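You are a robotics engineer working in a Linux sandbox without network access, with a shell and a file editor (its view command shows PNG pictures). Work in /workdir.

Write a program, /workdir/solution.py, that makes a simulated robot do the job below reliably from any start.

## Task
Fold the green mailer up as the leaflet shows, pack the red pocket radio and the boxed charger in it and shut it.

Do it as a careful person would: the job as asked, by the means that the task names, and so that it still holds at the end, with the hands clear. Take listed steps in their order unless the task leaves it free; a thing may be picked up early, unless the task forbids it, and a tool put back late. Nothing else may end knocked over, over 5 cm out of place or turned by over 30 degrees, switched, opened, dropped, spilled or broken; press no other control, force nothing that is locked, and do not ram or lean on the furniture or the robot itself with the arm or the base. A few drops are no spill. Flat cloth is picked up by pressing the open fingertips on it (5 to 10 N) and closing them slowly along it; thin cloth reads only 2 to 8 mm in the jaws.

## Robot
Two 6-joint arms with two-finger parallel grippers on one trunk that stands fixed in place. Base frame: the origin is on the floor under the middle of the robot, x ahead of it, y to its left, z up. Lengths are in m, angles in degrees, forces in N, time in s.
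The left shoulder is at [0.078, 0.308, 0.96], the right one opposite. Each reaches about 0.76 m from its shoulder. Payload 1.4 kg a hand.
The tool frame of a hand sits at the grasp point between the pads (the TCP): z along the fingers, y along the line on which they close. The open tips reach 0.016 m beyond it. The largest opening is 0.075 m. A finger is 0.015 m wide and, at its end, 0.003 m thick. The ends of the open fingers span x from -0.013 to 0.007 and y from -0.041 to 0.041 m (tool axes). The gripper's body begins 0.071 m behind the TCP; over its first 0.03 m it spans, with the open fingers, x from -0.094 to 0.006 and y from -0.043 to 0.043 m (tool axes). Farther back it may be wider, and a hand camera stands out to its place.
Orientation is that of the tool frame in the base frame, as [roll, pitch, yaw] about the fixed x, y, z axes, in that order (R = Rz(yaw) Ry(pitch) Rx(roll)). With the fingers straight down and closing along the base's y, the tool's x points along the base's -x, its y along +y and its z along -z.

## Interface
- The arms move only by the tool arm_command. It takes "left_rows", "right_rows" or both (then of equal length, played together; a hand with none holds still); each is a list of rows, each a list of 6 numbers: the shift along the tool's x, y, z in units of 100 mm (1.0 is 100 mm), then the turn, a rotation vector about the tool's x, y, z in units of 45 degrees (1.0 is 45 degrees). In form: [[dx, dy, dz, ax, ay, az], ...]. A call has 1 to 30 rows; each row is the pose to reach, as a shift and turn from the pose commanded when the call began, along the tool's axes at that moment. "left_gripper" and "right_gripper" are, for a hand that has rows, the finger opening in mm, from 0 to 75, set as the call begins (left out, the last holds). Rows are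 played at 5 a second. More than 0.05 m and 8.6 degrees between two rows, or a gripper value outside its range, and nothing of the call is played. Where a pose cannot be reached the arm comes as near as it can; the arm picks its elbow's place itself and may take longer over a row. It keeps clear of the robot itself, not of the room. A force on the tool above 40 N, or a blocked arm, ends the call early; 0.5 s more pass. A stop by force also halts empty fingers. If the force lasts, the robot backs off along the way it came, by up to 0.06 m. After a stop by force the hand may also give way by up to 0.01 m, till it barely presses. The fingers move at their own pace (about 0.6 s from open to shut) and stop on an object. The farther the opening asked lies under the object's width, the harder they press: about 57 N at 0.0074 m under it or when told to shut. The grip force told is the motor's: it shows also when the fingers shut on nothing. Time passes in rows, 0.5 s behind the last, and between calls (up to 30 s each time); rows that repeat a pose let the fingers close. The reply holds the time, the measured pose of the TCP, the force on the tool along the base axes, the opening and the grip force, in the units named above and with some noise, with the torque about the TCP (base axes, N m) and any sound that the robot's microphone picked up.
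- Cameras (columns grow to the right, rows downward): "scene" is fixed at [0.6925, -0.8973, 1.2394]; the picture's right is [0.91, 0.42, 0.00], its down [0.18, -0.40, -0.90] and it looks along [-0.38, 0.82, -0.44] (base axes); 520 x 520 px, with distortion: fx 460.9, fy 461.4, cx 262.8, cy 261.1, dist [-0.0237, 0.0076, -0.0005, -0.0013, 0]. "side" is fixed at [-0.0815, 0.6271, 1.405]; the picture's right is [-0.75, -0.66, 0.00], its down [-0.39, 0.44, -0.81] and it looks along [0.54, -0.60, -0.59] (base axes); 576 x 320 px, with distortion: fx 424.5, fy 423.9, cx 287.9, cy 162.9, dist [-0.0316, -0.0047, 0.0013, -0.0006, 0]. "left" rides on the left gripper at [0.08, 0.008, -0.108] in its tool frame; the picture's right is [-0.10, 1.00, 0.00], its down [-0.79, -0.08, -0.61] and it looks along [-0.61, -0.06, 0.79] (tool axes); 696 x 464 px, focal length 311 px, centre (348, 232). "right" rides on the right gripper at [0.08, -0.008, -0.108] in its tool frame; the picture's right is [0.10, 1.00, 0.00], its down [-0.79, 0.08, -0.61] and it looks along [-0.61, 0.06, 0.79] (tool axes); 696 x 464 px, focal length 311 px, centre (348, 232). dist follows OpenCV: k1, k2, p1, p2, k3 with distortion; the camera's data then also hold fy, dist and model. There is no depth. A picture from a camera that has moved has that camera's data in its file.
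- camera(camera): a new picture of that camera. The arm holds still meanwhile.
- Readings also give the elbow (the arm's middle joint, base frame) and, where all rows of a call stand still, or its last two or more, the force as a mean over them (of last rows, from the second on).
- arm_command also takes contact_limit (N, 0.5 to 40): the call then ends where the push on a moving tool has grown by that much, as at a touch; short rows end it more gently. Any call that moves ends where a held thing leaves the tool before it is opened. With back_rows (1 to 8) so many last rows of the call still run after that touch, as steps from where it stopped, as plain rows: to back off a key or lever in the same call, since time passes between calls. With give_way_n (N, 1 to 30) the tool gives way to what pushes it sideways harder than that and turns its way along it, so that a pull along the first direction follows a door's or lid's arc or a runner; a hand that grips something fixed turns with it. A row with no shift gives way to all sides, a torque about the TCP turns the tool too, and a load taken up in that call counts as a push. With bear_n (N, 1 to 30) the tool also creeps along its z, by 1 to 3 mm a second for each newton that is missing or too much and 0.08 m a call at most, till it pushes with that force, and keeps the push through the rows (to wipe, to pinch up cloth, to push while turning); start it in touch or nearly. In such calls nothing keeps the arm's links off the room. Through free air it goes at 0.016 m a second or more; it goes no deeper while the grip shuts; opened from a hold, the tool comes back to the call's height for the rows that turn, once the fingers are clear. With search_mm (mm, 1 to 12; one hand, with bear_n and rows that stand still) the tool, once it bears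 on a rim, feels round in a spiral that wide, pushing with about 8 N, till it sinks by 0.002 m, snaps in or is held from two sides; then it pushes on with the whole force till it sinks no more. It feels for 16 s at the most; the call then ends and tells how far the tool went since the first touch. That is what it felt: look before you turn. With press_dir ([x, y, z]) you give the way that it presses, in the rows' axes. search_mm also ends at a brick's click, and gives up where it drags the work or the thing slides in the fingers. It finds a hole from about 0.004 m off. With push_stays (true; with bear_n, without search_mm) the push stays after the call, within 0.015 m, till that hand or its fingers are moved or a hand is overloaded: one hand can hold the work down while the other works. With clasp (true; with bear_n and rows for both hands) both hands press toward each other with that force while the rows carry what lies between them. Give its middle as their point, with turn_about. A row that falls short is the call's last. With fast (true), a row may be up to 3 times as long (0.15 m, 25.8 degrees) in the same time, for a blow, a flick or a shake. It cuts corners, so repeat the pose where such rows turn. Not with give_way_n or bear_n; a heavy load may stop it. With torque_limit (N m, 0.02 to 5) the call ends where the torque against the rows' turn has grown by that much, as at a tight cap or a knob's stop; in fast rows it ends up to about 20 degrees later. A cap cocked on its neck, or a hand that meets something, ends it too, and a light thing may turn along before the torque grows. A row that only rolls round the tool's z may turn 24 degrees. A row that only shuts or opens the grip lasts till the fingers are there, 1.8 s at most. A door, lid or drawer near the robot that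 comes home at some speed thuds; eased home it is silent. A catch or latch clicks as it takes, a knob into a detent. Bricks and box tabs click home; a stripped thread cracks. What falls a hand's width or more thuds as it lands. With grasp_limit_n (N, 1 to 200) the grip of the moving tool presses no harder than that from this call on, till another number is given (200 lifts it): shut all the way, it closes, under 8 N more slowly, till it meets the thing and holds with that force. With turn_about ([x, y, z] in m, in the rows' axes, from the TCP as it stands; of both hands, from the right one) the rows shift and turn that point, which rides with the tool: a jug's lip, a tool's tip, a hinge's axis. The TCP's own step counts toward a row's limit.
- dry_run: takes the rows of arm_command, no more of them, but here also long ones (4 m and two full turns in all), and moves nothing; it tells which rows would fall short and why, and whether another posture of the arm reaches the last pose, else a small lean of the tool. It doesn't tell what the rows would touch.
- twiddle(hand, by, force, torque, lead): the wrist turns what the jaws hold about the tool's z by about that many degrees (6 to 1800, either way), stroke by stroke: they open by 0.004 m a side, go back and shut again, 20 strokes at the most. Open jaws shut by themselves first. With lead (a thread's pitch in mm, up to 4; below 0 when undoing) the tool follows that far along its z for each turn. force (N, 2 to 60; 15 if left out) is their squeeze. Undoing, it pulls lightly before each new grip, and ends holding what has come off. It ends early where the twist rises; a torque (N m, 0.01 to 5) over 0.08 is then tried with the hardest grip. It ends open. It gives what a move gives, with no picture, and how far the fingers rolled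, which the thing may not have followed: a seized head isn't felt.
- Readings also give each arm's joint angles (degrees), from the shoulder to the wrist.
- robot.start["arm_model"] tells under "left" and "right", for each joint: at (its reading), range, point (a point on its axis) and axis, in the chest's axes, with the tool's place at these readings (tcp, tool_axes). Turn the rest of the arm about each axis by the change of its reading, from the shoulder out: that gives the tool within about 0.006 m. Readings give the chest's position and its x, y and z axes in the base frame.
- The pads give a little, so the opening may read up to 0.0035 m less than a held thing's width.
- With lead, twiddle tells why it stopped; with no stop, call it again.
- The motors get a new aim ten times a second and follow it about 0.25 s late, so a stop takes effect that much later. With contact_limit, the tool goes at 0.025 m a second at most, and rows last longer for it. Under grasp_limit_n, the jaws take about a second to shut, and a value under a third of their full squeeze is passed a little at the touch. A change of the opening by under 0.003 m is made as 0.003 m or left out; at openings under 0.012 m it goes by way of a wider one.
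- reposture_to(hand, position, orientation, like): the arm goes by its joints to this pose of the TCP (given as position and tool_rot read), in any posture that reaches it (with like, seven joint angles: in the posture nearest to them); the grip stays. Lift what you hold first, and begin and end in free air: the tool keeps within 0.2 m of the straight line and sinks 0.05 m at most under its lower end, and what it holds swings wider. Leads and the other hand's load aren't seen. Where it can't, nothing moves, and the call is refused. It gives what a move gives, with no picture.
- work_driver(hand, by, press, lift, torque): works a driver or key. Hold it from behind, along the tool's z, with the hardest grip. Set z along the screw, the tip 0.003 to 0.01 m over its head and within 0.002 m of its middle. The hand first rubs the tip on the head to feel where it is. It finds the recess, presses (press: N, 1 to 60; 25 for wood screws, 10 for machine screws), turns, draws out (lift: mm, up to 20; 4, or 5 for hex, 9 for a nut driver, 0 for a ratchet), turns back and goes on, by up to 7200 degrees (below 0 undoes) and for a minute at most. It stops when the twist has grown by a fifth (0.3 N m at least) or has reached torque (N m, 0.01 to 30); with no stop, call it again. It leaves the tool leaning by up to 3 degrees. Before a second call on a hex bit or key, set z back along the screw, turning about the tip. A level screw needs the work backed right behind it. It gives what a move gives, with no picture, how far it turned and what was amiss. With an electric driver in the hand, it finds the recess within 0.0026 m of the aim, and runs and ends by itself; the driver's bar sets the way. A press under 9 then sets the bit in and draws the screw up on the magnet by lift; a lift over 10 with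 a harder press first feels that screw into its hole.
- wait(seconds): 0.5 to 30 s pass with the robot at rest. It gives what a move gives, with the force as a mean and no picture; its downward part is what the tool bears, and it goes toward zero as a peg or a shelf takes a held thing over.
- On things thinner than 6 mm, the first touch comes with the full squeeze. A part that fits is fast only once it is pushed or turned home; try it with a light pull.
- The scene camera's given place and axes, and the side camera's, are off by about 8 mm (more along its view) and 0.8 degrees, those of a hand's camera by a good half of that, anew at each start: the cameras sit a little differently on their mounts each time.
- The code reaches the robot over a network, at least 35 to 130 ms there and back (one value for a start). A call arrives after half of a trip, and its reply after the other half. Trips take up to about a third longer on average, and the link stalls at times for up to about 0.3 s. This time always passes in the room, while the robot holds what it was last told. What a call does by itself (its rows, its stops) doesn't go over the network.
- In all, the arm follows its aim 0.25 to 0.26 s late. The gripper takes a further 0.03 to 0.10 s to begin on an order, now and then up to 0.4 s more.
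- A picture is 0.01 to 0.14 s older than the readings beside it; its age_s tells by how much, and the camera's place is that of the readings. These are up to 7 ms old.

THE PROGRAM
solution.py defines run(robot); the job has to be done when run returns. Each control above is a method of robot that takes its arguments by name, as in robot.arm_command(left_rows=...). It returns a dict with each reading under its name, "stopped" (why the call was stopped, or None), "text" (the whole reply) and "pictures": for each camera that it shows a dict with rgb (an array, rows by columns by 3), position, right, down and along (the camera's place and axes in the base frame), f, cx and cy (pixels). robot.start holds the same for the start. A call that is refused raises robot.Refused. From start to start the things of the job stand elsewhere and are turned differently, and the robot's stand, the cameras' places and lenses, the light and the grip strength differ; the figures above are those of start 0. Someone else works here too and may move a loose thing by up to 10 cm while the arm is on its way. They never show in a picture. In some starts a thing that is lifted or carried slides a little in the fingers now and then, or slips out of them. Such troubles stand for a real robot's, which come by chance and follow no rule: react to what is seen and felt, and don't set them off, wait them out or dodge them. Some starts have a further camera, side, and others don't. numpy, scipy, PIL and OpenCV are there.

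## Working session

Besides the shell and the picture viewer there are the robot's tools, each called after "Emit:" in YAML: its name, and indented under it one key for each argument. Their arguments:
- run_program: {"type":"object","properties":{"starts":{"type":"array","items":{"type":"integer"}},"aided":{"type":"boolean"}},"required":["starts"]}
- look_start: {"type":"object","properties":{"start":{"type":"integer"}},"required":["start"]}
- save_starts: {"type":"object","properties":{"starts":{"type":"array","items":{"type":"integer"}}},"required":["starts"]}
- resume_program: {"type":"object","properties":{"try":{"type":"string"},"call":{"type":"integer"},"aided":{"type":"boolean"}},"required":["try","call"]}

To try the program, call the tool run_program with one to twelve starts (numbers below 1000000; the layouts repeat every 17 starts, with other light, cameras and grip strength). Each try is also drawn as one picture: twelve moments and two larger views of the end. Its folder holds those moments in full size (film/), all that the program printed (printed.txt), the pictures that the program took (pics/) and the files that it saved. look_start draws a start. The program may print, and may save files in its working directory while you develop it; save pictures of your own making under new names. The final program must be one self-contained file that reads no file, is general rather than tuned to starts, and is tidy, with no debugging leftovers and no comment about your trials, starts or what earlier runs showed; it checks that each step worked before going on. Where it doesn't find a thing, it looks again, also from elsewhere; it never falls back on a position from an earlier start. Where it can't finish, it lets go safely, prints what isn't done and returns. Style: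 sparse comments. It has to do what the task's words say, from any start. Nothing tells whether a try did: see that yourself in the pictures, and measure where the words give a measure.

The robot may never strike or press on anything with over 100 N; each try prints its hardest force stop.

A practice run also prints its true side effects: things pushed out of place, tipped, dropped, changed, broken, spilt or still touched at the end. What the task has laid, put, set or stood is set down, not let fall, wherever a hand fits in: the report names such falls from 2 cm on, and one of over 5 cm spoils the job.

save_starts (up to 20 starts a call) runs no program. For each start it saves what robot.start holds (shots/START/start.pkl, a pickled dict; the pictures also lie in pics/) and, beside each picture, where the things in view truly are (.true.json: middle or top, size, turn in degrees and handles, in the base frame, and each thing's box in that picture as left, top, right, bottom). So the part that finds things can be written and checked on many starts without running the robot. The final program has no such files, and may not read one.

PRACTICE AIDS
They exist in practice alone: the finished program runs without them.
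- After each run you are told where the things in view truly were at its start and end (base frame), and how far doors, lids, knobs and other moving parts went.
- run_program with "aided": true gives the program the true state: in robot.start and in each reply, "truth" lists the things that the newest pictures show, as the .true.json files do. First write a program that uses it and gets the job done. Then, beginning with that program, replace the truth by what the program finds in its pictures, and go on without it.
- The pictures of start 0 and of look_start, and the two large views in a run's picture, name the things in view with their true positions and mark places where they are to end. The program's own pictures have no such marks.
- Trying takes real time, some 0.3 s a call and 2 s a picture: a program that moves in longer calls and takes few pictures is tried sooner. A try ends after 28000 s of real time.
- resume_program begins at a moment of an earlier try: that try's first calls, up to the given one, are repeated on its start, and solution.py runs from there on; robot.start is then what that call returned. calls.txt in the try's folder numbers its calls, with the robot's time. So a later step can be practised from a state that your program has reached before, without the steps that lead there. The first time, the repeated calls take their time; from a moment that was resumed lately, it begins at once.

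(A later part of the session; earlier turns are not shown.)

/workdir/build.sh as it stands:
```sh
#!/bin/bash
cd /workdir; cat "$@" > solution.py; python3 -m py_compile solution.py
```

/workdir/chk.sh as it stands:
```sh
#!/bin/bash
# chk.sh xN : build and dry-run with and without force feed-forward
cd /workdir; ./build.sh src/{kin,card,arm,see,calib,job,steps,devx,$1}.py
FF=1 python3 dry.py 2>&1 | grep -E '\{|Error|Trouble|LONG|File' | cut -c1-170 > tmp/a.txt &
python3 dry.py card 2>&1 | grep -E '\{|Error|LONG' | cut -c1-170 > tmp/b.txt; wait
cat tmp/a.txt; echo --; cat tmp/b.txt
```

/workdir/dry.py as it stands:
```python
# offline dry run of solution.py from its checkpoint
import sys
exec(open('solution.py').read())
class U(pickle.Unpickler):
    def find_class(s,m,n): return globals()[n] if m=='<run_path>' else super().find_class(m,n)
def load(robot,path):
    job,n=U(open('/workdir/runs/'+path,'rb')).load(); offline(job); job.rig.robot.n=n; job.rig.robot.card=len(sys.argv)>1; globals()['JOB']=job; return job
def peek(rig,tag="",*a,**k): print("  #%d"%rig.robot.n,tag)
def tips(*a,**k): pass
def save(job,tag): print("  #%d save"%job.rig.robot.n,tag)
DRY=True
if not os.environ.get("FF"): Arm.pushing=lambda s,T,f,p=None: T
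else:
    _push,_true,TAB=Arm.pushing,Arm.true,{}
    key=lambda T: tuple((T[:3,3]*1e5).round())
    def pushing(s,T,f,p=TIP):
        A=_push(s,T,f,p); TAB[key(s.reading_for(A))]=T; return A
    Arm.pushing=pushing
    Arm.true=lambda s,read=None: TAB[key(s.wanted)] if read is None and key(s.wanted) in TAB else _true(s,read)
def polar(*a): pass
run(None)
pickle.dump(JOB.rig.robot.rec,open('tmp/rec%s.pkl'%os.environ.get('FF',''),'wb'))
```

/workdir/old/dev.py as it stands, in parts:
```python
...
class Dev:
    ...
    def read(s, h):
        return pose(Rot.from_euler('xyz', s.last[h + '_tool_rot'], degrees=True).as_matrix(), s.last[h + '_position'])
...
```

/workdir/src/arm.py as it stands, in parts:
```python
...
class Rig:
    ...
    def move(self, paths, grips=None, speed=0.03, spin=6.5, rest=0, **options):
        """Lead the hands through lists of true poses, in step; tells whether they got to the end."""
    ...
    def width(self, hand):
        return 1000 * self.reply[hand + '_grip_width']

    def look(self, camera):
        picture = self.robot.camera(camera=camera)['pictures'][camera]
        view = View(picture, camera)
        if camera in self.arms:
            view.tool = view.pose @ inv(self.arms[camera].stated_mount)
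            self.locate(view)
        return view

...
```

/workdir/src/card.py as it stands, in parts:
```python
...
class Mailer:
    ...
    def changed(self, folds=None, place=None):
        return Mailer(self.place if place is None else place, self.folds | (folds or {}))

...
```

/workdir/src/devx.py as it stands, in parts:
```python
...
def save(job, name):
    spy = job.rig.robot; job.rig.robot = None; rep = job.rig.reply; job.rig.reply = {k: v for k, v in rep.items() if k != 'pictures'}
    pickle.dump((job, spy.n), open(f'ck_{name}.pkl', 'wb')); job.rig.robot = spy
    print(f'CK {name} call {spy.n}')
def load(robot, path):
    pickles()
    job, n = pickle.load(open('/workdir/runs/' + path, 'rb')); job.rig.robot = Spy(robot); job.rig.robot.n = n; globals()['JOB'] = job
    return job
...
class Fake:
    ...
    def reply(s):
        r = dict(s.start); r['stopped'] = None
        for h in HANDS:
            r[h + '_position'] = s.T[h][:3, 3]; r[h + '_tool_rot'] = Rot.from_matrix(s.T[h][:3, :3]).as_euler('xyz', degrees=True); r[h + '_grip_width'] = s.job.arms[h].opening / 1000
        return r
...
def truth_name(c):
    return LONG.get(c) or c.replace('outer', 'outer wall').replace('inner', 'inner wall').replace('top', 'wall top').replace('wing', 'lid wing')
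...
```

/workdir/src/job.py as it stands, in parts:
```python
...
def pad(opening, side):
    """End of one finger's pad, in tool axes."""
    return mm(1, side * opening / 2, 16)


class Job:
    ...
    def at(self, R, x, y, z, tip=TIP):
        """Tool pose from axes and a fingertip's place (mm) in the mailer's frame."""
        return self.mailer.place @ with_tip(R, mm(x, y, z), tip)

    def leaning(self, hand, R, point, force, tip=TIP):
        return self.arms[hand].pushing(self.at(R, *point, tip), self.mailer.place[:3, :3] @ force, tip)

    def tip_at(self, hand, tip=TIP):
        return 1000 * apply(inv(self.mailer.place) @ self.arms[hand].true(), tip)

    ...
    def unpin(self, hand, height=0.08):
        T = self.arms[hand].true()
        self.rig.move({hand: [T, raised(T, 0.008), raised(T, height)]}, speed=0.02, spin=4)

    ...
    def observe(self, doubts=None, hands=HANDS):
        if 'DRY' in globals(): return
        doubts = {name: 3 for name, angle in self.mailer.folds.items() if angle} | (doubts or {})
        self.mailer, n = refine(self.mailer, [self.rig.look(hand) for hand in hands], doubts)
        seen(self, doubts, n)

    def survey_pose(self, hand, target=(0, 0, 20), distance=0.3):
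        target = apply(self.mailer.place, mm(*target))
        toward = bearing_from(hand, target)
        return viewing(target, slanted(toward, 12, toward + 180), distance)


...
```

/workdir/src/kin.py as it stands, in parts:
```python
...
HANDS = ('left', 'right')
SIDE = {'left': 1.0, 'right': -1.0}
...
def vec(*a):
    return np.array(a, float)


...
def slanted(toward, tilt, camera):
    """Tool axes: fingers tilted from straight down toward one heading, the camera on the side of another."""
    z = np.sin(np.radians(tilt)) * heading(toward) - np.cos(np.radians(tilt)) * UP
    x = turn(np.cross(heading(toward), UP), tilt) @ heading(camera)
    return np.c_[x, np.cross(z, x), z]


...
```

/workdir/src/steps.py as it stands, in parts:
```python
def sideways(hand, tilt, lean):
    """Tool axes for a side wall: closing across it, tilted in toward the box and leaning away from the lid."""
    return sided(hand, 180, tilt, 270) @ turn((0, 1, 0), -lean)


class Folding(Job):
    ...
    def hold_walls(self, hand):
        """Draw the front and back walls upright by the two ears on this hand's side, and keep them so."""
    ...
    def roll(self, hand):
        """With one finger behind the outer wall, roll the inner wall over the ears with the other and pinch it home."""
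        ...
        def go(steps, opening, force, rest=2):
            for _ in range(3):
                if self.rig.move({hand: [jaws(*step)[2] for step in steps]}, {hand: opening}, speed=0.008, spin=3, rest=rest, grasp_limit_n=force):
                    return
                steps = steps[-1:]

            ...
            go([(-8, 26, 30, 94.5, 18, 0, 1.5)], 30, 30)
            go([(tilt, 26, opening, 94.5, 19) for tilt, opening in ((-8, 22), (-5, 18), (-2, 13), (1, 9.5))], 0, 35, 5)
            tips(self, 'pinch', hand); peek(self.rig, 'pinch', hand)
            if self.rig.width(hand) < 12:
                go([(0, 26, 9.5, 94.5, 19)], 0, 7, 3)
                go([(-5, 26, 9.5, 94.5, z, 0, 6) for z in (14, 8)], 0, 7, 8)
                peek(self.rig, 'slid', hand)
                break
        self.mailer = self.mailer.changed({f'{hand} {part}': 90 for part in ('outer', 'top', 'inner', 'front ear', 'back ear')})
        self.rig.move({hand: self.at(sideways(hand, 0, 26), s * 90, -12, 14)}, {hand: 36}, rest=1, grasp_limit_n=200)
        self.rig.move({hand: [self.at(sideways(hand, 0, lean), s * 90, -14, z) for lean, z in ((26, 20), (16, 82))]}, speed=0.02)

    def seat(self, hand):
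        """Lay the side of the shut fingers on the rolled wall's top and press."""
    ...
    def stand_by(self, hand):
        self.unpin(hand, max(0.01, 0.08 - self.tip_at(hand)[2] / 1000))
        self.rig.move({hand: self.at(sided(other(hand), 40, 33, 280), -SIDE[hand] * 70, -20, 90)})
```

Emit:
resume_program:
  try: "055_start13"
  call: 296
  aided: true

```text
start 13: the program ran to its end; ended at 539 s after 16 calls; force stops 0; side effects: none; picture: runs/056_start13/film.png
truly, at the start (base frame, m): green mailer middle [0.395, -0.043, 0.741], turned 150.0 degrees; red pocket radio middle [0.375, -0.462, 0.749], turned -123.0 degrees; green mailer inside top [0.393, -0.046, 0.743], turned 150.0 degrees; boxed charger middle [0.438, 0.331, 0.748], turned -108.0 degrees; green mailer right front ear middle [0.338, 0.082, 0.741], turned to -0.0 degrees (shut 90.0, open 0.0); green mailer right wall top middle [0.261, 0.035, 0.741], turned to -0.0 degrees (shut 90.0, open 0.0); green mailer right outer wall middle [0.289, 0.019, 0.741], turned to -0.0 degrees (shut 90.0, open 0.0); green mailer right inner wall middle [0.234, 0.051, 0.741], turned to -0.0 degrees (shut 90.0, open 0.0); green mailer front wall middle [0.436, 0.026, 0.741], turned to 0.0 degrees (shut 90.0, open 0.0); green mailer right back ear middle [0.258, -0.054, 0.741], turned to 0.0 degrees (shut 90.0, open 0.0); green mailer lid middle [0.314, -0.18, 0.741], turned to -0.0 degrees (shut 90.0, open 0.0); green mailer back wall middle [0.354, -0.112, 0.741], turned to -0.0 degrees (shut 90.0, open 0.0); green mailer right lid wing middle [0.225, -0.129, 0.741], turned to 0.0 degrees (shut 90.0, open 0.0); green mailer tuck flap middle [0.276, -0.245, 0.741], turned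 to -0.0 degrees (shut 90.0, open 0.0); green mailer left lid wing middle [0.403, -0.233, 0.741], turned to 0.0 degrees (shut 90.0, open 0.0); green mailer left back ear middle [0.452, -0.168, 0.741], turned to 0.0 degrees (shut 90.0, open 0.0)
truly, at the end (base frame, m): green mailer middle [0.385, -0.03, 0.741], turned -89.0 degrees; red pocket radio middle [0.375, -0.462, 0.749], turned -123.0 degrees; green mailer inside top [0.389, -0.03, 0.743], turned -89.0 degrees; boxed charger middle [0.438, 0.331, 0.748], turned -108.0 degrees; green mailer left wall top middle [0.383, 0.06, 0.801], turned to 70.4 degrees (shut 90.0, open 0.0); green mailer left front ear middle [0.351, 0.06, 0.771], turned to 89.4 degrees (shut 90.0, open 0.0); green mailer left inner wall middle [0.383, 0.056, 0.774], turned to 106.9 degrees (shut 90.0, open 0.0); green mailer left outer wall middle [0.383, 0.064, 0.771], turned to 89.7 degrees (shut 90.0, open 0.0); green mailer left lid wing middle [0.439, 0.074, 0.85], turned to -0.6 degrees (shut 90.0, open 0.0); green mailer left back ear middle [0.413, 0.061, 0.77], turned to 89.5 degrees (shut 90.0, open 0.0); green mailer right lid wing middle [0.443, -0.132, 0.85], turned to 0.1 degrees (shut 90.0, open 0.0); green mailer front wall middle [0.33, -0.031, 0.77], turned to 83.4 degrees (shut 90.0, open 0.0); green mailer lid middle [0.441, -0.029, 0.849], turned to -1.3 degrees (shut 90.0, open 0.0); green mailer right front ear middle [0.354, -0.122, 0.771], turned to 86.1 degrees (shut 90.0, open 0.0); green mailer right back ear middle [0.417, -0.123, 0.77], turned to 79.8 degrees (shut 90.0, open 0.0); green mailer back wall middle [0.437, -0.029, 0.771], turned to 88.0 degrees (shut 90.0, open 0.0)
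truly, parts that move: green mailer right front ear turns from 90 (shut) to 0 (open) degrees: -0 at the start, -0 to 89.3 on the way, 86.1 at the end; green mailer right wall top turns from 90 (shut) to 0 (open) degrees: -0 at the start, -0 to -0 on the way, -0 at the end; green mailer right outer wall turns from 90 (shut) to 0 (open) degrees: -0 at the start, -0 to 0.8 on the way, 0.7 at the end; green mailer right inner wall turns from 90 (shut) to 0 (open) degrees: -0 at the start, -0 to -0 on the way, 0 at the end; green mailer front wall turns from 90 (shut) to 0 (open) degrees: 0 at the start, 0 to 89.9 on the way, 83.4 at the end; green mailer right back ear turns from 90 (shut) to 0 (open) degrees: 0 at the start, 0 to 85.7 on the way, 79.8 at the end; green mailer lid turns from 90 (shut) to 0 (open) degrees: -0 at the start, -1.3 to -0 on the way, -1.3 at the end; green mailer back wall turns from 90 (shut) to 0 (open) degrees: -0 at the start, -0 to 89 on the way, 88 at the end
  #300 seat 1 tilt 68 l [-88.4 -11.3  60. ] lag [-0.6 -2.  -3.3] F [-0.7 -1.4  2.8] w 0
  #301 seat M[0.386, -0.033, 0.741] y-89.0 t0 lwt=70 lfe=90 liw=108 low=90 lbe=90 fw=85 rfe=86 bw=88 li=-1 rbe=80
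  #302 seat 14 tilt 69 l [-88.2 -11.2  60.2] lag [-16.7 -23.1 -45.9] F [ 1.1  1.7 12.6] w 0
  #303 seat M[0.386, -0.032, 0.742] y-89.0 t0 lwt=71 lfe=89 liw=107 low=90 lbe=89 fw=84 rfe=86 bw=88 li=-1 rbe=80
  #304 seat 20 tilt 69 l [-88.2 -14.3  59.2] lag [-25.2 -32.  -63.2] F [ 0.6  2.1 17.5] w 0
  #305 seat M[0.386, -0.032, 0.742] y-89.0 t0 lwt=71 lfe=89 liw=107 low=90 lbe=89 fw=84 rfe=86 bw=88 li=-1 rbe=80
  #306 seat 25 tilt 69 l [-88.8 -14.7  59.3] lag [-32.4 -42.9 -77.9] F [ 2.1  2.8 21.2] w 0
  #307 seat M[0.386, -0.032, 0.742] y-89.0 t0 lwt=71 lfe=89 liw=106 low=90 lbe=89 fw=83 rfe=86 bw=88 li=-1 rbe=80
  #308 seat 30 tilt 69 l [-88.3 -15.7  58. ] lag [-41.  -54.1 -90.4] F [ 2.2  3.8 24.9] w 0
  #309 seat M[0.386, -0.032, 0.742] y-89.0 t0 lwt=71 lfe=89 liw=106 low=90 lbe=89 fw=83 rfe=86 bw=88 li=-1 rbe=80
  #312 end M[0.385, -0.03, 0.741] y-89.0 t0 lwt=70 lfe=89 liw=107 low=90 lbe=90 fw=83 li=-1 rfe=86 rbe=80 bw=88
```

```bash
cd /workdir; cat >> src/devx.py <<'E'
def tab(job, hand, tag=''):
    job.rig.look(hand); t = job.rig.robot.truth; a = [t[truth_name(f'{hand} {p}')]['now'] for p in ('outer', 'top', 'inner')]; c = np.radians(np.cumsum(a)); L = vec(58.1, 6.8, 58.9)
    print(f'  #{job.rig.robot.n} {tag}', a, f'tab X{93.2 + L @ np.cos(c):.2f} z{1.35 + L @ np.sin(c):.2f} w{job.rig.width(hand):.1f} f{job.rig.reply[hand + "_finger_force"]}', job.tip_at(hand))
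E
python3 - <<'E'
s=open('/workdir/src/steps.py').read()
a=s.index("        for _ in range(3):\n            go([(-8, 26, 30")
b=s.index("        self.mailer = self.mailer.changed({f'{hand} {part}': 90")
s=s[:a]+'''        go([(-8, 26, 30, 94.5, 18, 0, 1.5)], 30, 30); tab(self, hand, 'low')
        self.lead = lead; save(self, hand + 'low')
        go([(tilt, 26, opening, 94.5, 19) for tilt, opening in ((-8, 22), (-5, 18), (-2, 13), (1, 9.5))], 0, 35, 5); tab(self, hand, 'pinch')
        save(self, hand + 'pinch')
        for force, z in ((7, 15), (4, 12), (2.5, 9), (1, 6)):
            go([(0, 26, 9.5, 94.5, z + 3)], 0, force, 3); tab(self, hand, f'ease {force}')
            go([(-2, 26, 9.5, 94.5, z, 0, force * 0.8)], 0, force, 5); tab(self, hand, f'slid {force}')
'''+s[b:]
open('/workdir/src/steps_b.py','w').write(s)
E
cat > src/x9.py <<'E'
def run(robot):
    job = load(robot, '051_start13/ck_left2.pkl'); rig = job.rig; job.__class__ = Folding; rig.watch = False
    job.stand_by('right'); rig.move({h: job.survey_pose(h, (-SIDE[h] * 70, -10, 20)) for h in HANDS})
    job.observe({'left outer': 6, 'left top': 8, 'left inner': 4})
    job.hold_walls('right'); job.roll('left'); tab(job, 'left', 'rolled')
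    job.unpin('right', 0.05); rig.move({'right': job.at(slanted(174, 40, 174), 130, -30, 120)}); job.seat('left'); tab(job, 'left', 'seated')
E
./build.sh src/{kin,card,arm,see,calib,job,steps_b,devx,x9}.py
```

```text
(no output)
```

Emit:
resume_program:
  try: "051_start13"
  call: 255
  aided: true

```text
start 13: the program ran to its end; ended at 523 s after 52 calls; force stops 0; side effects: order box left roll is still touched; picture: runs/057_start13/film.png
truly, at the start (base frame, m): green mailer middle [0.395, -0.043, 0.741], turned 150.0 degrees; red pocket radio middle [0.375, -0.462, 0.749], turned -123.0 degrees; green mailer inside top [0.393, -0.046, 0.743], turned 150.0 degrees; boxed charger middle [0.438, 0.331, 0.748], turned -108.0 degrees; green mailer right front ear middle [0.338, 0.082, 0.741], turned to -0.0 degrees (shut 90.0, open 0.0); green mailer right wall top middle [0.261, 0.035, 0.741], turned to -0.0 degrees (shut 90.0, open 0.0); green mailer right outer wall middle [0.289, 0.019, 0.741], turned to -0.0 degrees (shut 90.0, open 0.0); green mailer right inner wall middle [0.234, 0.051, 0.741], turned to -0.0 degrees (shut 90.0, open 0.0); green mailer front wall middle [0.436, 0.026, 0.741], turned to 0.0 degrees (shut 90.0, open 0.0); green mailer right back ear middle [0.258, -0.054, 0.741], turned to 0.0 degrees (shut 90.0, open 0.0); green mailer lid middle [0.314, -0.18, 0.741], turned to -0.0 degrees (shut 90.0, open 0.0); green mailer back wall middle [0.354, -0.112, 0.741], turned to -0.0 degrees (shut 90.0, open 0.0); green mailer right lid wing middle [0.225, -0.129, 0.741], turned to 0.0 degrees (shut 90.0, open 0.0); green mailer tuck flap middle [0.276, -0.245, 0.741], turned to -0.0 degrees (shut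 90.0, open 0.0); green mailer left lid wing middle [0.403, -0.233, 0.741], turned to 0.0 degrees (shut 90.0, open 0.0); green mailer left back ear middle [0.452, -0.168, 0.741], turned to 0.0 degrees (shut 90.0, open 0.0)
truly, at the end (base frame, m): green mailer middle [0.384, -0.031, 0.742], turned -89.0 degrees; red pocket radio middle [0.375, -0.462, 0.749], turned -123.0 degrees; green mailer inside top [0.388, -0.031, 0.743], turned -89.0 degrees; boxed charger middle [0.438, 0.331, 0.748], turned -108.0 degrees; green mailer left wall top middle [0.382, 0.059, 0.799], turned to 95.0 degrees (shut 90.0, open 0.0); green mailer left front ear middle [0.353, 0.059, 0.769], turned to 89.4 degrees (shut 90.0, open 0.0); green mailer left inner wall middle [0.383, 0.055, 0.771], turned to 84.3 degrees (shut 90.0, open 0.0); green mailer left outer wall middle [0.382, 0.063, 0.771], turned to 89.5 degrees (shut 90.0, open 0.0); green mailer left back ear middle [0.412, 0.06, 0.77], turned to 89.4 degrees (shut 90.0, open 0.0); green mailer front wall middle [0.333, -0.032, 0.77], turned to 89.9 degrees (shut 90.0, open 0.0); green mailer left lid wing middle [0.439, 0.073, 0.85], turned to -1.4 degrees (shut 90.0, open 0.0); green mailer right lid wing middle [0.442, -0.133, 0.85], turned to 0.1 degrees (shut 90.0, open 0.0); green mailer back wall middle [0.437, -0.03, 0.771], turned to 88.4 degrees (shut 90.0, open 0.0); green mailer right front ear middle [0.357, -0.123, 0.769], turned to 86.1 degrees (shut 90.0, open 0.0); green mailer lid middle [0.44, -0.03, 0.85], turned to -1.4 degrees (shut 90.0, open 0.0); green mailer right back ear middle [0.416, -0.124, 0.77], turned to 79.8 degrees (shut 90.0, open 0.0)
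truly, parts that move: green mailer right front ear turns from 90 (shut) to 0 (open) degrees: -0 at the start, -0 to 90 on the way, 86.1 at the end; green mailer right wall top turns from 90 (shut) to 0 (open) degrees: -0 at the start, -0 to -0 on the way, 0 at the end; green mailer right outer wall turns from 90 (shut) to 0 (open) degrees: -0 at the start, -0 to 1.1 on the way, 0.7 at the end; green mailer right inner wall turns from 90 (shut) to 0 (open) degrees: -0 at the start, -0 to -0 on the way, 0 at the end; green mailer front wall turns from 90 (shut) to 0 (open) degrees: 0 at the start, 0 to 90.7 on the way, 89.9 at the end; green mailer right back ear turns from 90 (shut) to 0 (open) degrees: 0 at the start, 0 to 85 on the way, 79.8 at the end; green mailer lid turns from 90 (shut) to 0 (open) degrees: -0 at the start, -1.7 to -0 on the way, -1.4 at the end; green mailer back wall turns from 90 (shut) to 0 (open) degrees: -0 at the start, -0 to 90.6 on the way, 88.4 at the end
  #260 SEEN [385.1 -30.3] -88.3 n 257 true ([0.385, -0.032], -89.0) f=81/81 b=85/81 rfe=85/86 rbe=85/80 lfe=85/86 lbe=84/81 lo=34/33 lt=54/53 li=-1/2
  #265 drawn 0.6 r [97.7 -1.9 59. ] lag [  5.1  -7.5 -15.9] F [ 0.8 -2.1  6.5] w 73
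  #266 drawn 0.4 r [97.  -1.3 58.9] lag [ 12.  -18.6 -30.6] F [ 0.8  0.7 10.8] w 73
  #267 drawn -0.0 r [96.5 -1.3 59.5] lag [ 17.7 -27.7 -42.4] F [ 2.2  1.8 13.3] w 72
  #268 drawn -0.4 r [96.5 -2.7 57.9] lag [ 17.7 -26.3 -40.9] F [ 1.2  0.7 12.1] w 62
  #269 drawn -0.6 r [96.4 -3.6 56.5] lag [ 17.8 -25.2 -39.4] F [ 0.4 -0.9 11.4] w 53
  #270 drawn M[0.384, -0.032, 0.741] y-89.0 t0 rfe=87 rbe=84 row=1 fw=91 bw=90 li=-1 liw=2 lfe=86
  #279 low [89.1, 98.0, 62.3] tab X66.64 z3.47 w30.0 f4.4 [-82.6 -10.7  15.7]
CK leftlow call 279
  #281 pinch [90.0, 68.9, 111.2] tab X86.96 z3.00 w8.8 f32.3 [-91.5 -12.2  17.3]
CK leftpinch call 281
  #283 ease 7 [90.0, 69.8, 110.3] tab X86.92 z2.90 w8.6 f31.8 [-91.6 -12.5  17. ]
  #285 slid 7 [90.3, 70.5, 109.6] tab X86.89 z2.79 w8.6 f32.0 [-90.1 -13.3  16.9]
  #287 ease 4 [90.0, 70.2, 109.9] tab X86.90 z2.85 w8.6 f31.7 [-91.7 -12.6  17.1]
  #289 slid 4 [90.4, 71.3, 108.8] tab X86.85 z2.69 w8.6 f31.9 [-90.5 -13.3  16.8]
  #291 ease 2.5 [90.0, 70.6, 109.5] tab X86.89 z2.81 w8.6 f31.5 [-91.7 -12.5  17.1]
  #293 slid 2.5 [90.4, 71.6, 108.6] tab X86.94 z2.65 w8.6 f31.8 [-91.1 -12.6  16.7]
  #295 ease 1 [90.0, 71.0, 109.1] tab X86.87 z2.76 w8.6 f32.3 [-91.7 -12.6  16.7]
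  #297 slid 1 [90.4, 72.2, 108.0] tab X86.92 z2.59 w8.6 f32.5 [-91.4 -12.6  16.5]
  #300 rolled [89.6, 78.4, 100.7] tab X85.62 z1.98 w35.8 f0.2 [-91.9 -17.6  81.4]
  #304 heard: click
  #305 seat l [-87.7 -13.1  57.7] lag [-21.4 -27.1 -52.8] F [ 0.8  0.9 11.2] w 0
  #306 seat M[0.384, -0.031, 0.742] y-89.0 t0 lwt=95 lfe=89 liw=84 low=90 lbe=89 fw=90 llw=-1 bw=88 rfe=86 li=-1 rbe=80
  #307 seated [89.5, 95.0, 84.3] tab X85.69 z0.03 w0.0 f38.8 [-64.6 -18.4  58.3]
```

```bash
cd /workdir; cat > src/x9.py <<'E'
def run(robot):
    job = load(robot, '057_start13/ck_leftlow.pkl'); rig = job.rig; job.__class__ = Folding; rig.watch = False
    hand = 'left'; s = -1; lead = job.lead
    def jaws(tilt, lean, opening, x, z, push=0.0, down=0.0):
        R = sideways(hand, tilt, lean)
        point, tip = vec(s * (x + max(0, -tilt) * (58 - z) / 57), -12, z), pad(opening, np.sign(s * R[0, 1]))
        return point, tip, job.leaning(hand, R, point + lead, vec(-s * push, 0, -down), tip)
    def go(steps, opening, force, rest=2):
        for _ in range(3):
            if rig.move({hand: [jaws(*step)[2] for step in steps]}, {hand: opening}, speed=0.008, spin=3, rest=rest, grasp_limit_n=force):
                return
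            steps = steps[-1:]
    go([(tilt, 26, opening, 94.5, 19) for tilt, opening in ((-8, 22), (-5, 18), (-2, 13), (1, 9.5))], 0, 7, 5); tab(job, hand, 'pinch 7')
    for force in (7, 10, 14):
        go([(0, 26, 9.5, 94.5, 17)], 0, force, 5); tab(job, hand, f'pinch {force}')
        go([(-2, 26, 9.5, 94.5, 12, 0, 4)], 0, force, 5); tab(job, hand, f'slid {force}')
    for opening in (9, 13, 16):
        go([(0, 26, opening, 94.5, 14)], opening, 200, 5); tab(job, hand, f'open {opening}')
E
./build.sh src/{kin,card,arm,see,calib,job,steps_b,devx,x9}.py
```

```text
(no output)
```

Emit:
resume_program:
  try: "057_start13"
  call: 279
  aided: true

```text
start 13: the program ran to its end; ended at 512 s after 20 calls; force stops 0; side effects: order box right front ear is still touched; order box right back ear is still touched; picture: runs/058_start13/film.png
truly, at the start (base frame, m): green mailer middle [0.395, -0.043, 0.741], turned 150.0 degrees; red pocket radio middle [0.375, -0.462, 0.749], turned -123.0 degrees; green mailer inside top [0.393, -0.046, 0.743], turned 150.0 degrees; boxed charger middle [0.438, 0.331, 0.748], turned -108.0 degrees; green mailer right front ear middle [0.338, 0.082, 0.741], turned to -0.0 degrees (shut 90.0, open 0.0); green mailer right wall top middle [0.261, 0.035, 0.741], turned to -0.0 degrees (shut 90.0, open 0.0); green mailer right outer wall middle [0.289, 0.019, 0.741], turned to -0.0 degrees (shut 90.0, open 0.0); green mailer right inner wall middle [0.234, 0.051, 0.741], turned to -0.0 degrees (shut 90.0, open 0.0); green mailer front wall middle [0.436, 0.026, 0.741], turned to 0.0 degrees (shut 90.0, open 0.0); green mailer right back ear middle [0.258, -0.054, 0.741], turned to 0.0 degrees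 (shut 90.0, open 0.0); green mailer lid middle [0.314, -0.18, 0.741], turned to -0.0 degrees (shut 90.0, open 0.0); green mailer back wall middle [0.354, -0.112, 0.741], turned to -0.0 degrees (shut 90.0, open 0.0); green mailer right lid wing middle [0.225, -0.129, 0.741], turned to 0.0 degrees (shut 90.0, open 0.0); green mailer tuck flap middle [0.276, -0.245, 0.741], turned to -0.0 degrees (shut 90.0, open 0.0); green mailer left lid wing middle [0.403, -0.233, 0.741], turned to 0.0 degrees (shut 90.0, open 0.0); green mailer left back ear middle [0.452, -0.168, 0.741], turned to 0.0 degrees (shut 90.0, open 0.0)
truly, at the end (base frame, m): green mailer middle [0.384, -0.031, 0.741], turned -89.0 degrees; red pocket radio middle [0.375, -0.462, 0.749], turned -123.0 degrees; green mailer inside top [0.388, -0.031, 0.743], turned -89.0 degrees; boxed charger middle [0.438, 0.331, 0.748], turned -108.0 degrees; green mailer left front ear middle [0.354, 0.059, 0.769], turned to 89.5 degrees (shut 90.0, open 0.0); green mailer left outer wall middle [0.383, 0.063, 0.771], turned to 89.6 degrees (shut 90.0, open 0.0); green mailer left inner wall middle [0.383, 0.056, 0.772], turned to 98.0 degrees (shut 90.0, open 0.0); green mailer left wall top middle [0.383, 0.06, 0.8], turned to 81.2 degrees (shut 90.0, open 0.0); green mailer right front ear middle [0.357, -0.123, 0.769], turned to 85.9 degrees (shut 90.0, open 0.0); green mailer left back ear middle [0.412, 0.06, 0.769], turned to 89.5 degrees (shut 90.0, open 0.0); green mailer right back ear middle [0.414, -0.123, 0.769], turned to 82.8 degrees (shut 90.0, open 0.0); green mailer right lid wing middle [0.437, -0.133, 0.85], turned to 0.1 degrees (shut 90.0, open 0.0); green mailer right outer wall middle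 [0.386, -0.153, 0.742], turned to 0.7 degrees (shut 90.0, open 0.0); green mailer front wall middle [0.333, -0.031, 0.77], turned to 90.5 degrees (shut 90.0, open 0.0); green mailer lid middle [0.436, -0.03, 0.849], turned to -1.4 degrees (shut 90.0, open 0.0); green mailer back wall middle [0.435, -0.03, 0.771], turned to 90.6 degrees (shut 90.0, open 0.0)
truly, parts that move: green mailer right front ear turns from 90 (shut) to 0 (open) degrees: -0 at the start, -0 to 90 on the way, 85.9 at the end; green mailer right wall top turns from 90 (shut) to 0 (open) degrees: -0 at the start, -0 to -0 on the way, 0 at the end; green mailer right outer wall turns from 90 (shut) to 0 (open) degrees: -0 at the start, -0 to 1.5 on the way, 0.7 at the end; green mailer right inner wall turns from 90 (shut) to 0 (open) degrees: -0 at the start, -0 to -0 on the way, 0 at the end; green mailer front wall turns from 90 (shut) to 0 (open) degrees: 0 at the start, 0 to 90.7 on the way, 90.5 at the end; green mailer right back ear turns from 90 (shut) to 0 (open) degrees: 0 at the start, 0 to 85 on the way, 82.8 at the end; green mailer lid turns from 90 (shut) to 0 (open) degrees: -0 at the start, -1.4 to -0 on the way, -1.4 at the end; green mailer back wall turns from 90 (shut) to 0 (open) degrees: -0 at the start, -0 to 90.6 on the way, 90.6 at the end
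  #281 pinch 7 [88.9, 85.0, 81.0] tab X72.21 z3.30 w20.2 f4.1 [-86.  -10.9  18.7]
  #283 pinch 7 [88.9, 85.0, 81.0] tab X72.21 z3.30 w20.2 f4.4 [-85.1 -11.5  17.9]
  #285 slid 7 [88.9, 85.0, 81.0] tab X72.21 z3.30 w20.5 f6.2 [-85.  -11.1  17.4]
  #287 pinch 10 [88.9, 81.9, 85.6] tab X73.75 z3.28 w19.0 f6.8 [-86.5 -10.5  17.6]
  #289 slid 10 [89.0, 81.6, 85.9] tab X73.76 z3.28 w19.2 f8.4 [-85.4 -11.4  17.2]
  #291 pinch 14 [89.9, 71.2, 108.9] tab X86.87 z2.75 w9.1 f13.6 [-90.3 -11.5  17. ]
  #293 slid 14 [90.3, 73.4, 106.8] tab X86.88 z2.46 w9.1 f13.7 [-90.6 -11.3  17. ]
  #294 heard: click
  #295 open 9 [89.7, 81.1, 99.2] tab X86.79 z1.64 w9.4 f6.2 [-92.5 -17.5  10.8]
  #297 open 13 [89.6, 81.2, 98.0] tab X85.66 z1.65 w13.3 f0.1 [-91.2 -17.   11.5]
  #299 open 16 [89.6, 81.2, 98.0] tab X85.66 z1.65 w16.3 f0.0 [-91.1 -17.   11.1]
```

```bash
cd /workdir; rm src/steps_b.py; python3 - <<'E'
s=open('/workdir/src/steps.py').read()
a=s.index("        for _ in range(3):\n            go([(-8, 26, 30")
b=s.index("        self.mailer = self.mailer.changed({f'{hand} {part}': 90")
s=s[:a]+'''        for opening in (30, 17, 30, 17):
            go([(-8 if opening > 20 else -2, 26, opening, 94.5, 18, 0, 1.5)], opening, 30)
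            closing = [(tilt, 26, width, 94.5, 19) for tilt, width in ((-8, 22), (-5, 18), (-2, 13), (1, 9.5)) if width < opening]
            for force in (15, 22, 32):
                go(closing, 0, force, 5); tab(self, hand, f'pinch {force}')
                closing = closing[-1:]
                if self.rig.width(hand) < 12:
                    go([(-2, 26, 9.5, 94.5, 12, 0, 4)], 0, force, 5); tab(self, hand, 'slid')
                    go([(0, 26, 9, 94.5, 12)], 9, 200, 6); tab(self, hand, 'eased')
                    break
            if self.rig.clicks > clicks:
                break
'''+s[b:]
open('/workdir/src/steps.py','w').write(s)
E
./chk.sh x8 | head -20
```

```text
  File "/workdir/dry.py", line 21, in <module>
  File "<string>", line 1185, in run
  File "<string>", line 990, in roll
  File "<string>", line 1179, in tab
KeyError: 'left outer wall'
--
  #261 {'r:right front ear': 2, 'r:right wing': 4}
  #263 {'r:right front ear': 0, 'r:right back ear': 2, 'r:right wing': 3}
  #264 {'r:right front ear': 0, 'r:right back ear': 1}
  #265 {'r:right front ear': 0, 'r:right back ear': 1}
  #266 {'r:right front ear': 0, 'r:right back ear': 2}
  #267 {'r:right front ear': 0, 'r:right back ear': 2}
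  #269 {'l:left inner': 2}
  #270 {'l:left inner': -1}
  #271 {'l:left outer': 3, 'l:left top': -1, 'l:left inner': -1}
  #272 {'l:left inner': -1}
  #273 {'l:left inner': -1}
  #274 {'l:left front ear': 2, 'l:left inner': 3}
  #275 {'l:left front ear': 0}
  #276 {'l:left front ear': -1}
```

```bash
cd /workdir; sed -i 's/^def polar(\*a): pass/def polar(*a): pass\ndef tab(*a): pass/' dry.py; ./build.sh src/{kin,card,arm,see,calib,job,steps,devx,x8}.py
```

```text
(no output)
```

Emit:
resume_program:
  try: "051_start13"
  call: 255
  aided: true

```text
start 13: the program ran to its end; ended at 648 s after 121 calls; force stops 0; side effects: none; picture: runs/059_start13/film.png
truly, at the start (base frame, m): green mailer middle [0.395, -0.043, 0.741], turned 150.0 degrees; red pocket radio middle [0.375, -0.462, 0.749], turned -123.0 degrees; green mailer inside top [0.393, -0.046, 0.743], turned 150.0 degrees; boxed charger middle [0.438, 0.331, 0.748], turned -108.0 degrees; green mailer right front ear middle [0.338, 0.082, 0.741], turned to -0.0 degrees (shut 90.0, open 0.0); green mailer right wall top middle [0.261, 0.035, 0.741], turned to -0.0 degrees (shut 90.0, open 0.0); green mailer right outer wall middle [0.289, 0.019, 0.741], turned to -0.0 degrees (shut 90.0, open 0.0); green mailer right inner wall middle [0.234, 0.051, 0.741], turned to -0.0 degrees (shut 90.0, open 0.0); green mailer front wall middle [0.436, 0.026, 0.741], turned to 0.0 degrees (shut 90.0, open 0.0); green mailer right back ear middle [0.258, -0.054, 0.741], turned to 0.0 degrees (shut 90.0, open 0.0); green mailer lid middle [0.314, -0.18, 0.741], turned to -0.0 degrees (shut 90.0, open 0.0); green mailer back wall middle [0.354, -0.112, 0.741], turned to -0.0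 degrees (shut 90.0, open 0.0); green mailer right lid wing middle [0.225, -0.129, 0.741], turned to 0.0 degrees (shut 90.0, open 0.0); green mailer tuck flap middle [0.276, -0.245, 0.741], turned to -0.0 degrees (shut 90.0, open 0.0); green mailer left lid wing middle [0.403, -0.233, 0.741], turned to 0.0 degrees (shut 90.0, open 0.0); green mailer left back ear middle [0.452, -0.168, 0.741], turned to 0.0 degrees (shut 90.0, open 0.0)
truly, at the end (base frame, m): green mailer middle [0.384, -0.031, 0.742], turned -89.0 degrees; red pocket radio middle [0.375, -0.462, 0.749], turned -123.0 degrees; green mailer inside top [0.388, -0.03, 0.743], turned -89.0 degrees; boxed charger middle [0.438, 0.331, 0.748], turned -108.0 degrees; green mailer left wall top middle [0.382, 0.06, 0.799], turned to 94.9 degrees (shut 90.0, open 0.0); green mailer right wall top middle [0.387, -0.121, 0.799], turned to 94.4 degrees (shut 90.0, open 0.0); green mailer left front ear middle [0.353, 0.059, 0.769], turned to 89.4 degrees (shut 90.0, open 0.0); green mailer right front ear middle [0.357, -0.121, 0.769], turned to 89.4 degrees (shut 90.0, open 0.0); green mailer left lid wing middle [0.436, 0.074, 0.85], turned to -1.4 degrees (shut 90.0, open 0.0); green mailer left outer wall middle [0.382, 0.063, 0.771], turned to 89.5 degrees (shut 90.0, open 0.0); green mailer left inner wall middle [0.382, 0.056, 0.771], turned to 84.3 degrees (shut 90.0, open 0.0); green mailer right lid wing middle [0.441, -0.132, 0.85], turned to -1.3 degrees (shut 90.0, open 0.0); green mailer right outer wall middle [0.387, -0.124, 0.771], turned to 89.5 degrees (shut 90.0, open 0.0); green mailer right inner wall middle [0.386, -0.117, 0.771], turned to 84.9 degrees (shut 90.0, open 0.0); green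 mailer front wall middle [0.333, -0.032, 0.77], turned to 89.9 degrees (shut 90.0, open 0.0); green mailer left back ear middle [0.411, 0.06, 0.769], turned to 89.4 degrees (shut 90.0, open 0.0)
truly, parts that move: green mailer right front ear turns from 90 (shut) to 0 (open) degrees: -0 at the start, -0 to 90.3 on the way, 89.4 at the end; green mailer right wall top turns from 90 (shut) to 0 (open) degrees: -0 at the start, -0 to 99.4 on the way, 94.4 at the end; green mailer right outer wall turns from 90 (shut) to 0 (open) degrees: -0 at the start, -0 to 90.4 on the way, 89.5 at the end; green mailer right inner wall turns from 90 (shut) to 0 (open) degrees: -0 at the start, -2 to 109.3 on the way, 84.9 at the end; green mailer front wall turns from 90 (shut) to 0 (open) degrees: 0 at the start, 0 to 89.9 on the way, 89.9 at the end; green mailer right back ear turns from 90 (shut) to 0 (open) degrees: 0 at the start, 0 to 90 on the way, 89.4 at the end; green mailer lid turns from 90 (shut) to 0 (open) degrees: -0 at the start, -2.4 to -0 on the way, -1.5 at the end; green mailer back wall turns from 90 (shut) to 0 (open) degrees: -0 at the start, -0 to 89.6 on the way, 88.3 at the end
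 [-93.  -16.6  11.4]
  #291 rolled M[0.383, -0.03, 0.742] y-88.0 t0 lwt=81 rfe=86 rbe=82 liw=98 lfe=89 low=90 llw=-2 lbe=89 row=1 bw=90 fw=90
  #296 seat l [-87.8 -13.3  57.7] lag [-21.3 -26.8 -52.7] F [ 0.1  1.  12.6] w 0
  #297 seat M[0.385, -0.03, 0.741] y-89.0 t0 lwt=95 lfe=89 liw=84 low=90 lbe=89 fw=90 llw=-2 bw=90 rfe=86 li=-1 rbe=80
CK left call 301
  #309 lift r58 slip1 r [192.9 -23.3  48.9] lag [-24.1   2.1  -1.5] F [ 3.8 -0.1  1.2] w 46
  #310 lifted M[0.387, -0.031, 0.741] y-90.0 t0 riw=13 fw=90 liw=84 lfe=89 low=90 rwt=33 lwt=95 lbe=89 bw=90 row=4 rfe=86 rbe=80
  #320 r59 a31 r [143.8 -30.1  31.2] lag [-4.1 -0.2  6.5] F [ 0.   0.2 -0.4] w 2
  #321 clamped M[0.387, -0.032, 0.741] y-90.0 t0 rwt=6 riw=-2 fw=90 liw=84 lfe=89 row=30 low=90 rfe=86 lwt=95 lbe=89 bw=88 rbe=80 li=-1
  #325 top M[0.383, -0.033, 0.742] y-88.0 t0 rwt=93 riw=14 row=15 rfe=86 lwt=95 lfe=89 liw=84 low=90 rbe=80 llw=-1 lbe=89 fw=90 li=-2
  #330 outer M[0.384, -0.031, 0.741] y-89.0 t0 rwt=33 riw=1 rfe=88 fw=90 liw=84 lfe=89 row=67 low=90 lwt=95 lbe=89 rbe=87 bw=88
  #335 SEEN [386.3 -26.1] -88.6 n 90 true ([0.384, -0.031], -89.0) f=85/90 b=85/88 rfe=85/86 rbe=85/81 ro=29/67 rt=50/33 lfe=90/89 lbe=90/89 lo=89/90 lt=90/95 li=90/84 ri=1/1
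CK right2 call 335
  #340 seat l [-87.5 -14.9  58.4] lag [-20.8 -24.8 -53. ] F [-0.3  0.3 13.6] w 0
  #341 seat M[0.384, -0.031, 0.741] y-89.0 t0 lwt=95 lfe=89 liw=84 low=90 lbe=89 llw=-1 fw=90 bw=88 li=-1 rfe=86 rwt=49
  #351 pinch 15 [89.9, 70.8, 109.3] tab X86.88 z2.80 w9.1 f14.0 [ 93.  -11.1  17.3]
  #353 slid [90.3, 73.3, 106.9] tab X86.89 z2.47 w9.1 f14.3 [ 92.6 -11.1  16.7]
  #355 eased [89.9, 79.9, 100.4] tab X86.81 z1.75 w9.4 f5.3 [ 94.  -11.8  13.2]
  #357 heard: click
  #358 pinch 15 [89.7, 81.0, 99.4] tab X86.90 z1.65 w8.8 f30.5 [ 93.5 -12.2  16.8]
  #360 slid [90.4, 81.8, 98.6] tab X86.88 z1.48 w8.8 f30.7 [ 92.3 -12.6  16.8]
  #362 eased [90.0, 83.1, 97.4] tab X86.96 z1.37 w8.6 f50.4 [ 93.9 -11.6  13.6]
  #367 seat r [ 88.7 -14.3  59.2] lag [ 13.7 -19.7 -49.6] F [-0.7  3.1 13.4] w 0
  #368 seat M[0.384, -0.031, 0.741] y-89.0 t0 lwt=95 rwt=94 lfe=90 rfe=90 liw=84 riw=85 low=90 row=90 lbe=90 rbe=90 llw=-1 fw=90 rlw=-1
  #375 SEEN [385.4 -29. ] -88.0 n 110 true ([0.384, -0.031], -89.0) f=87/90 b=88/88 rfe=90/89 rbe=90/90 ro=90/90 rt=90/94 ri=90/85 lfe=90/89 lbe=90/89 lo=90/90 lt=90/95 li=90/84
  #376 done M[0.384, -0.031, 0.742] y-89.0 t0 lwt=95 rwt=94 lfe=89 rfe=89 llw=-1 low=90 liw=84 rlw=-1 row=90 riw=85 fw=90 lbe=89
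CK box call 376
```

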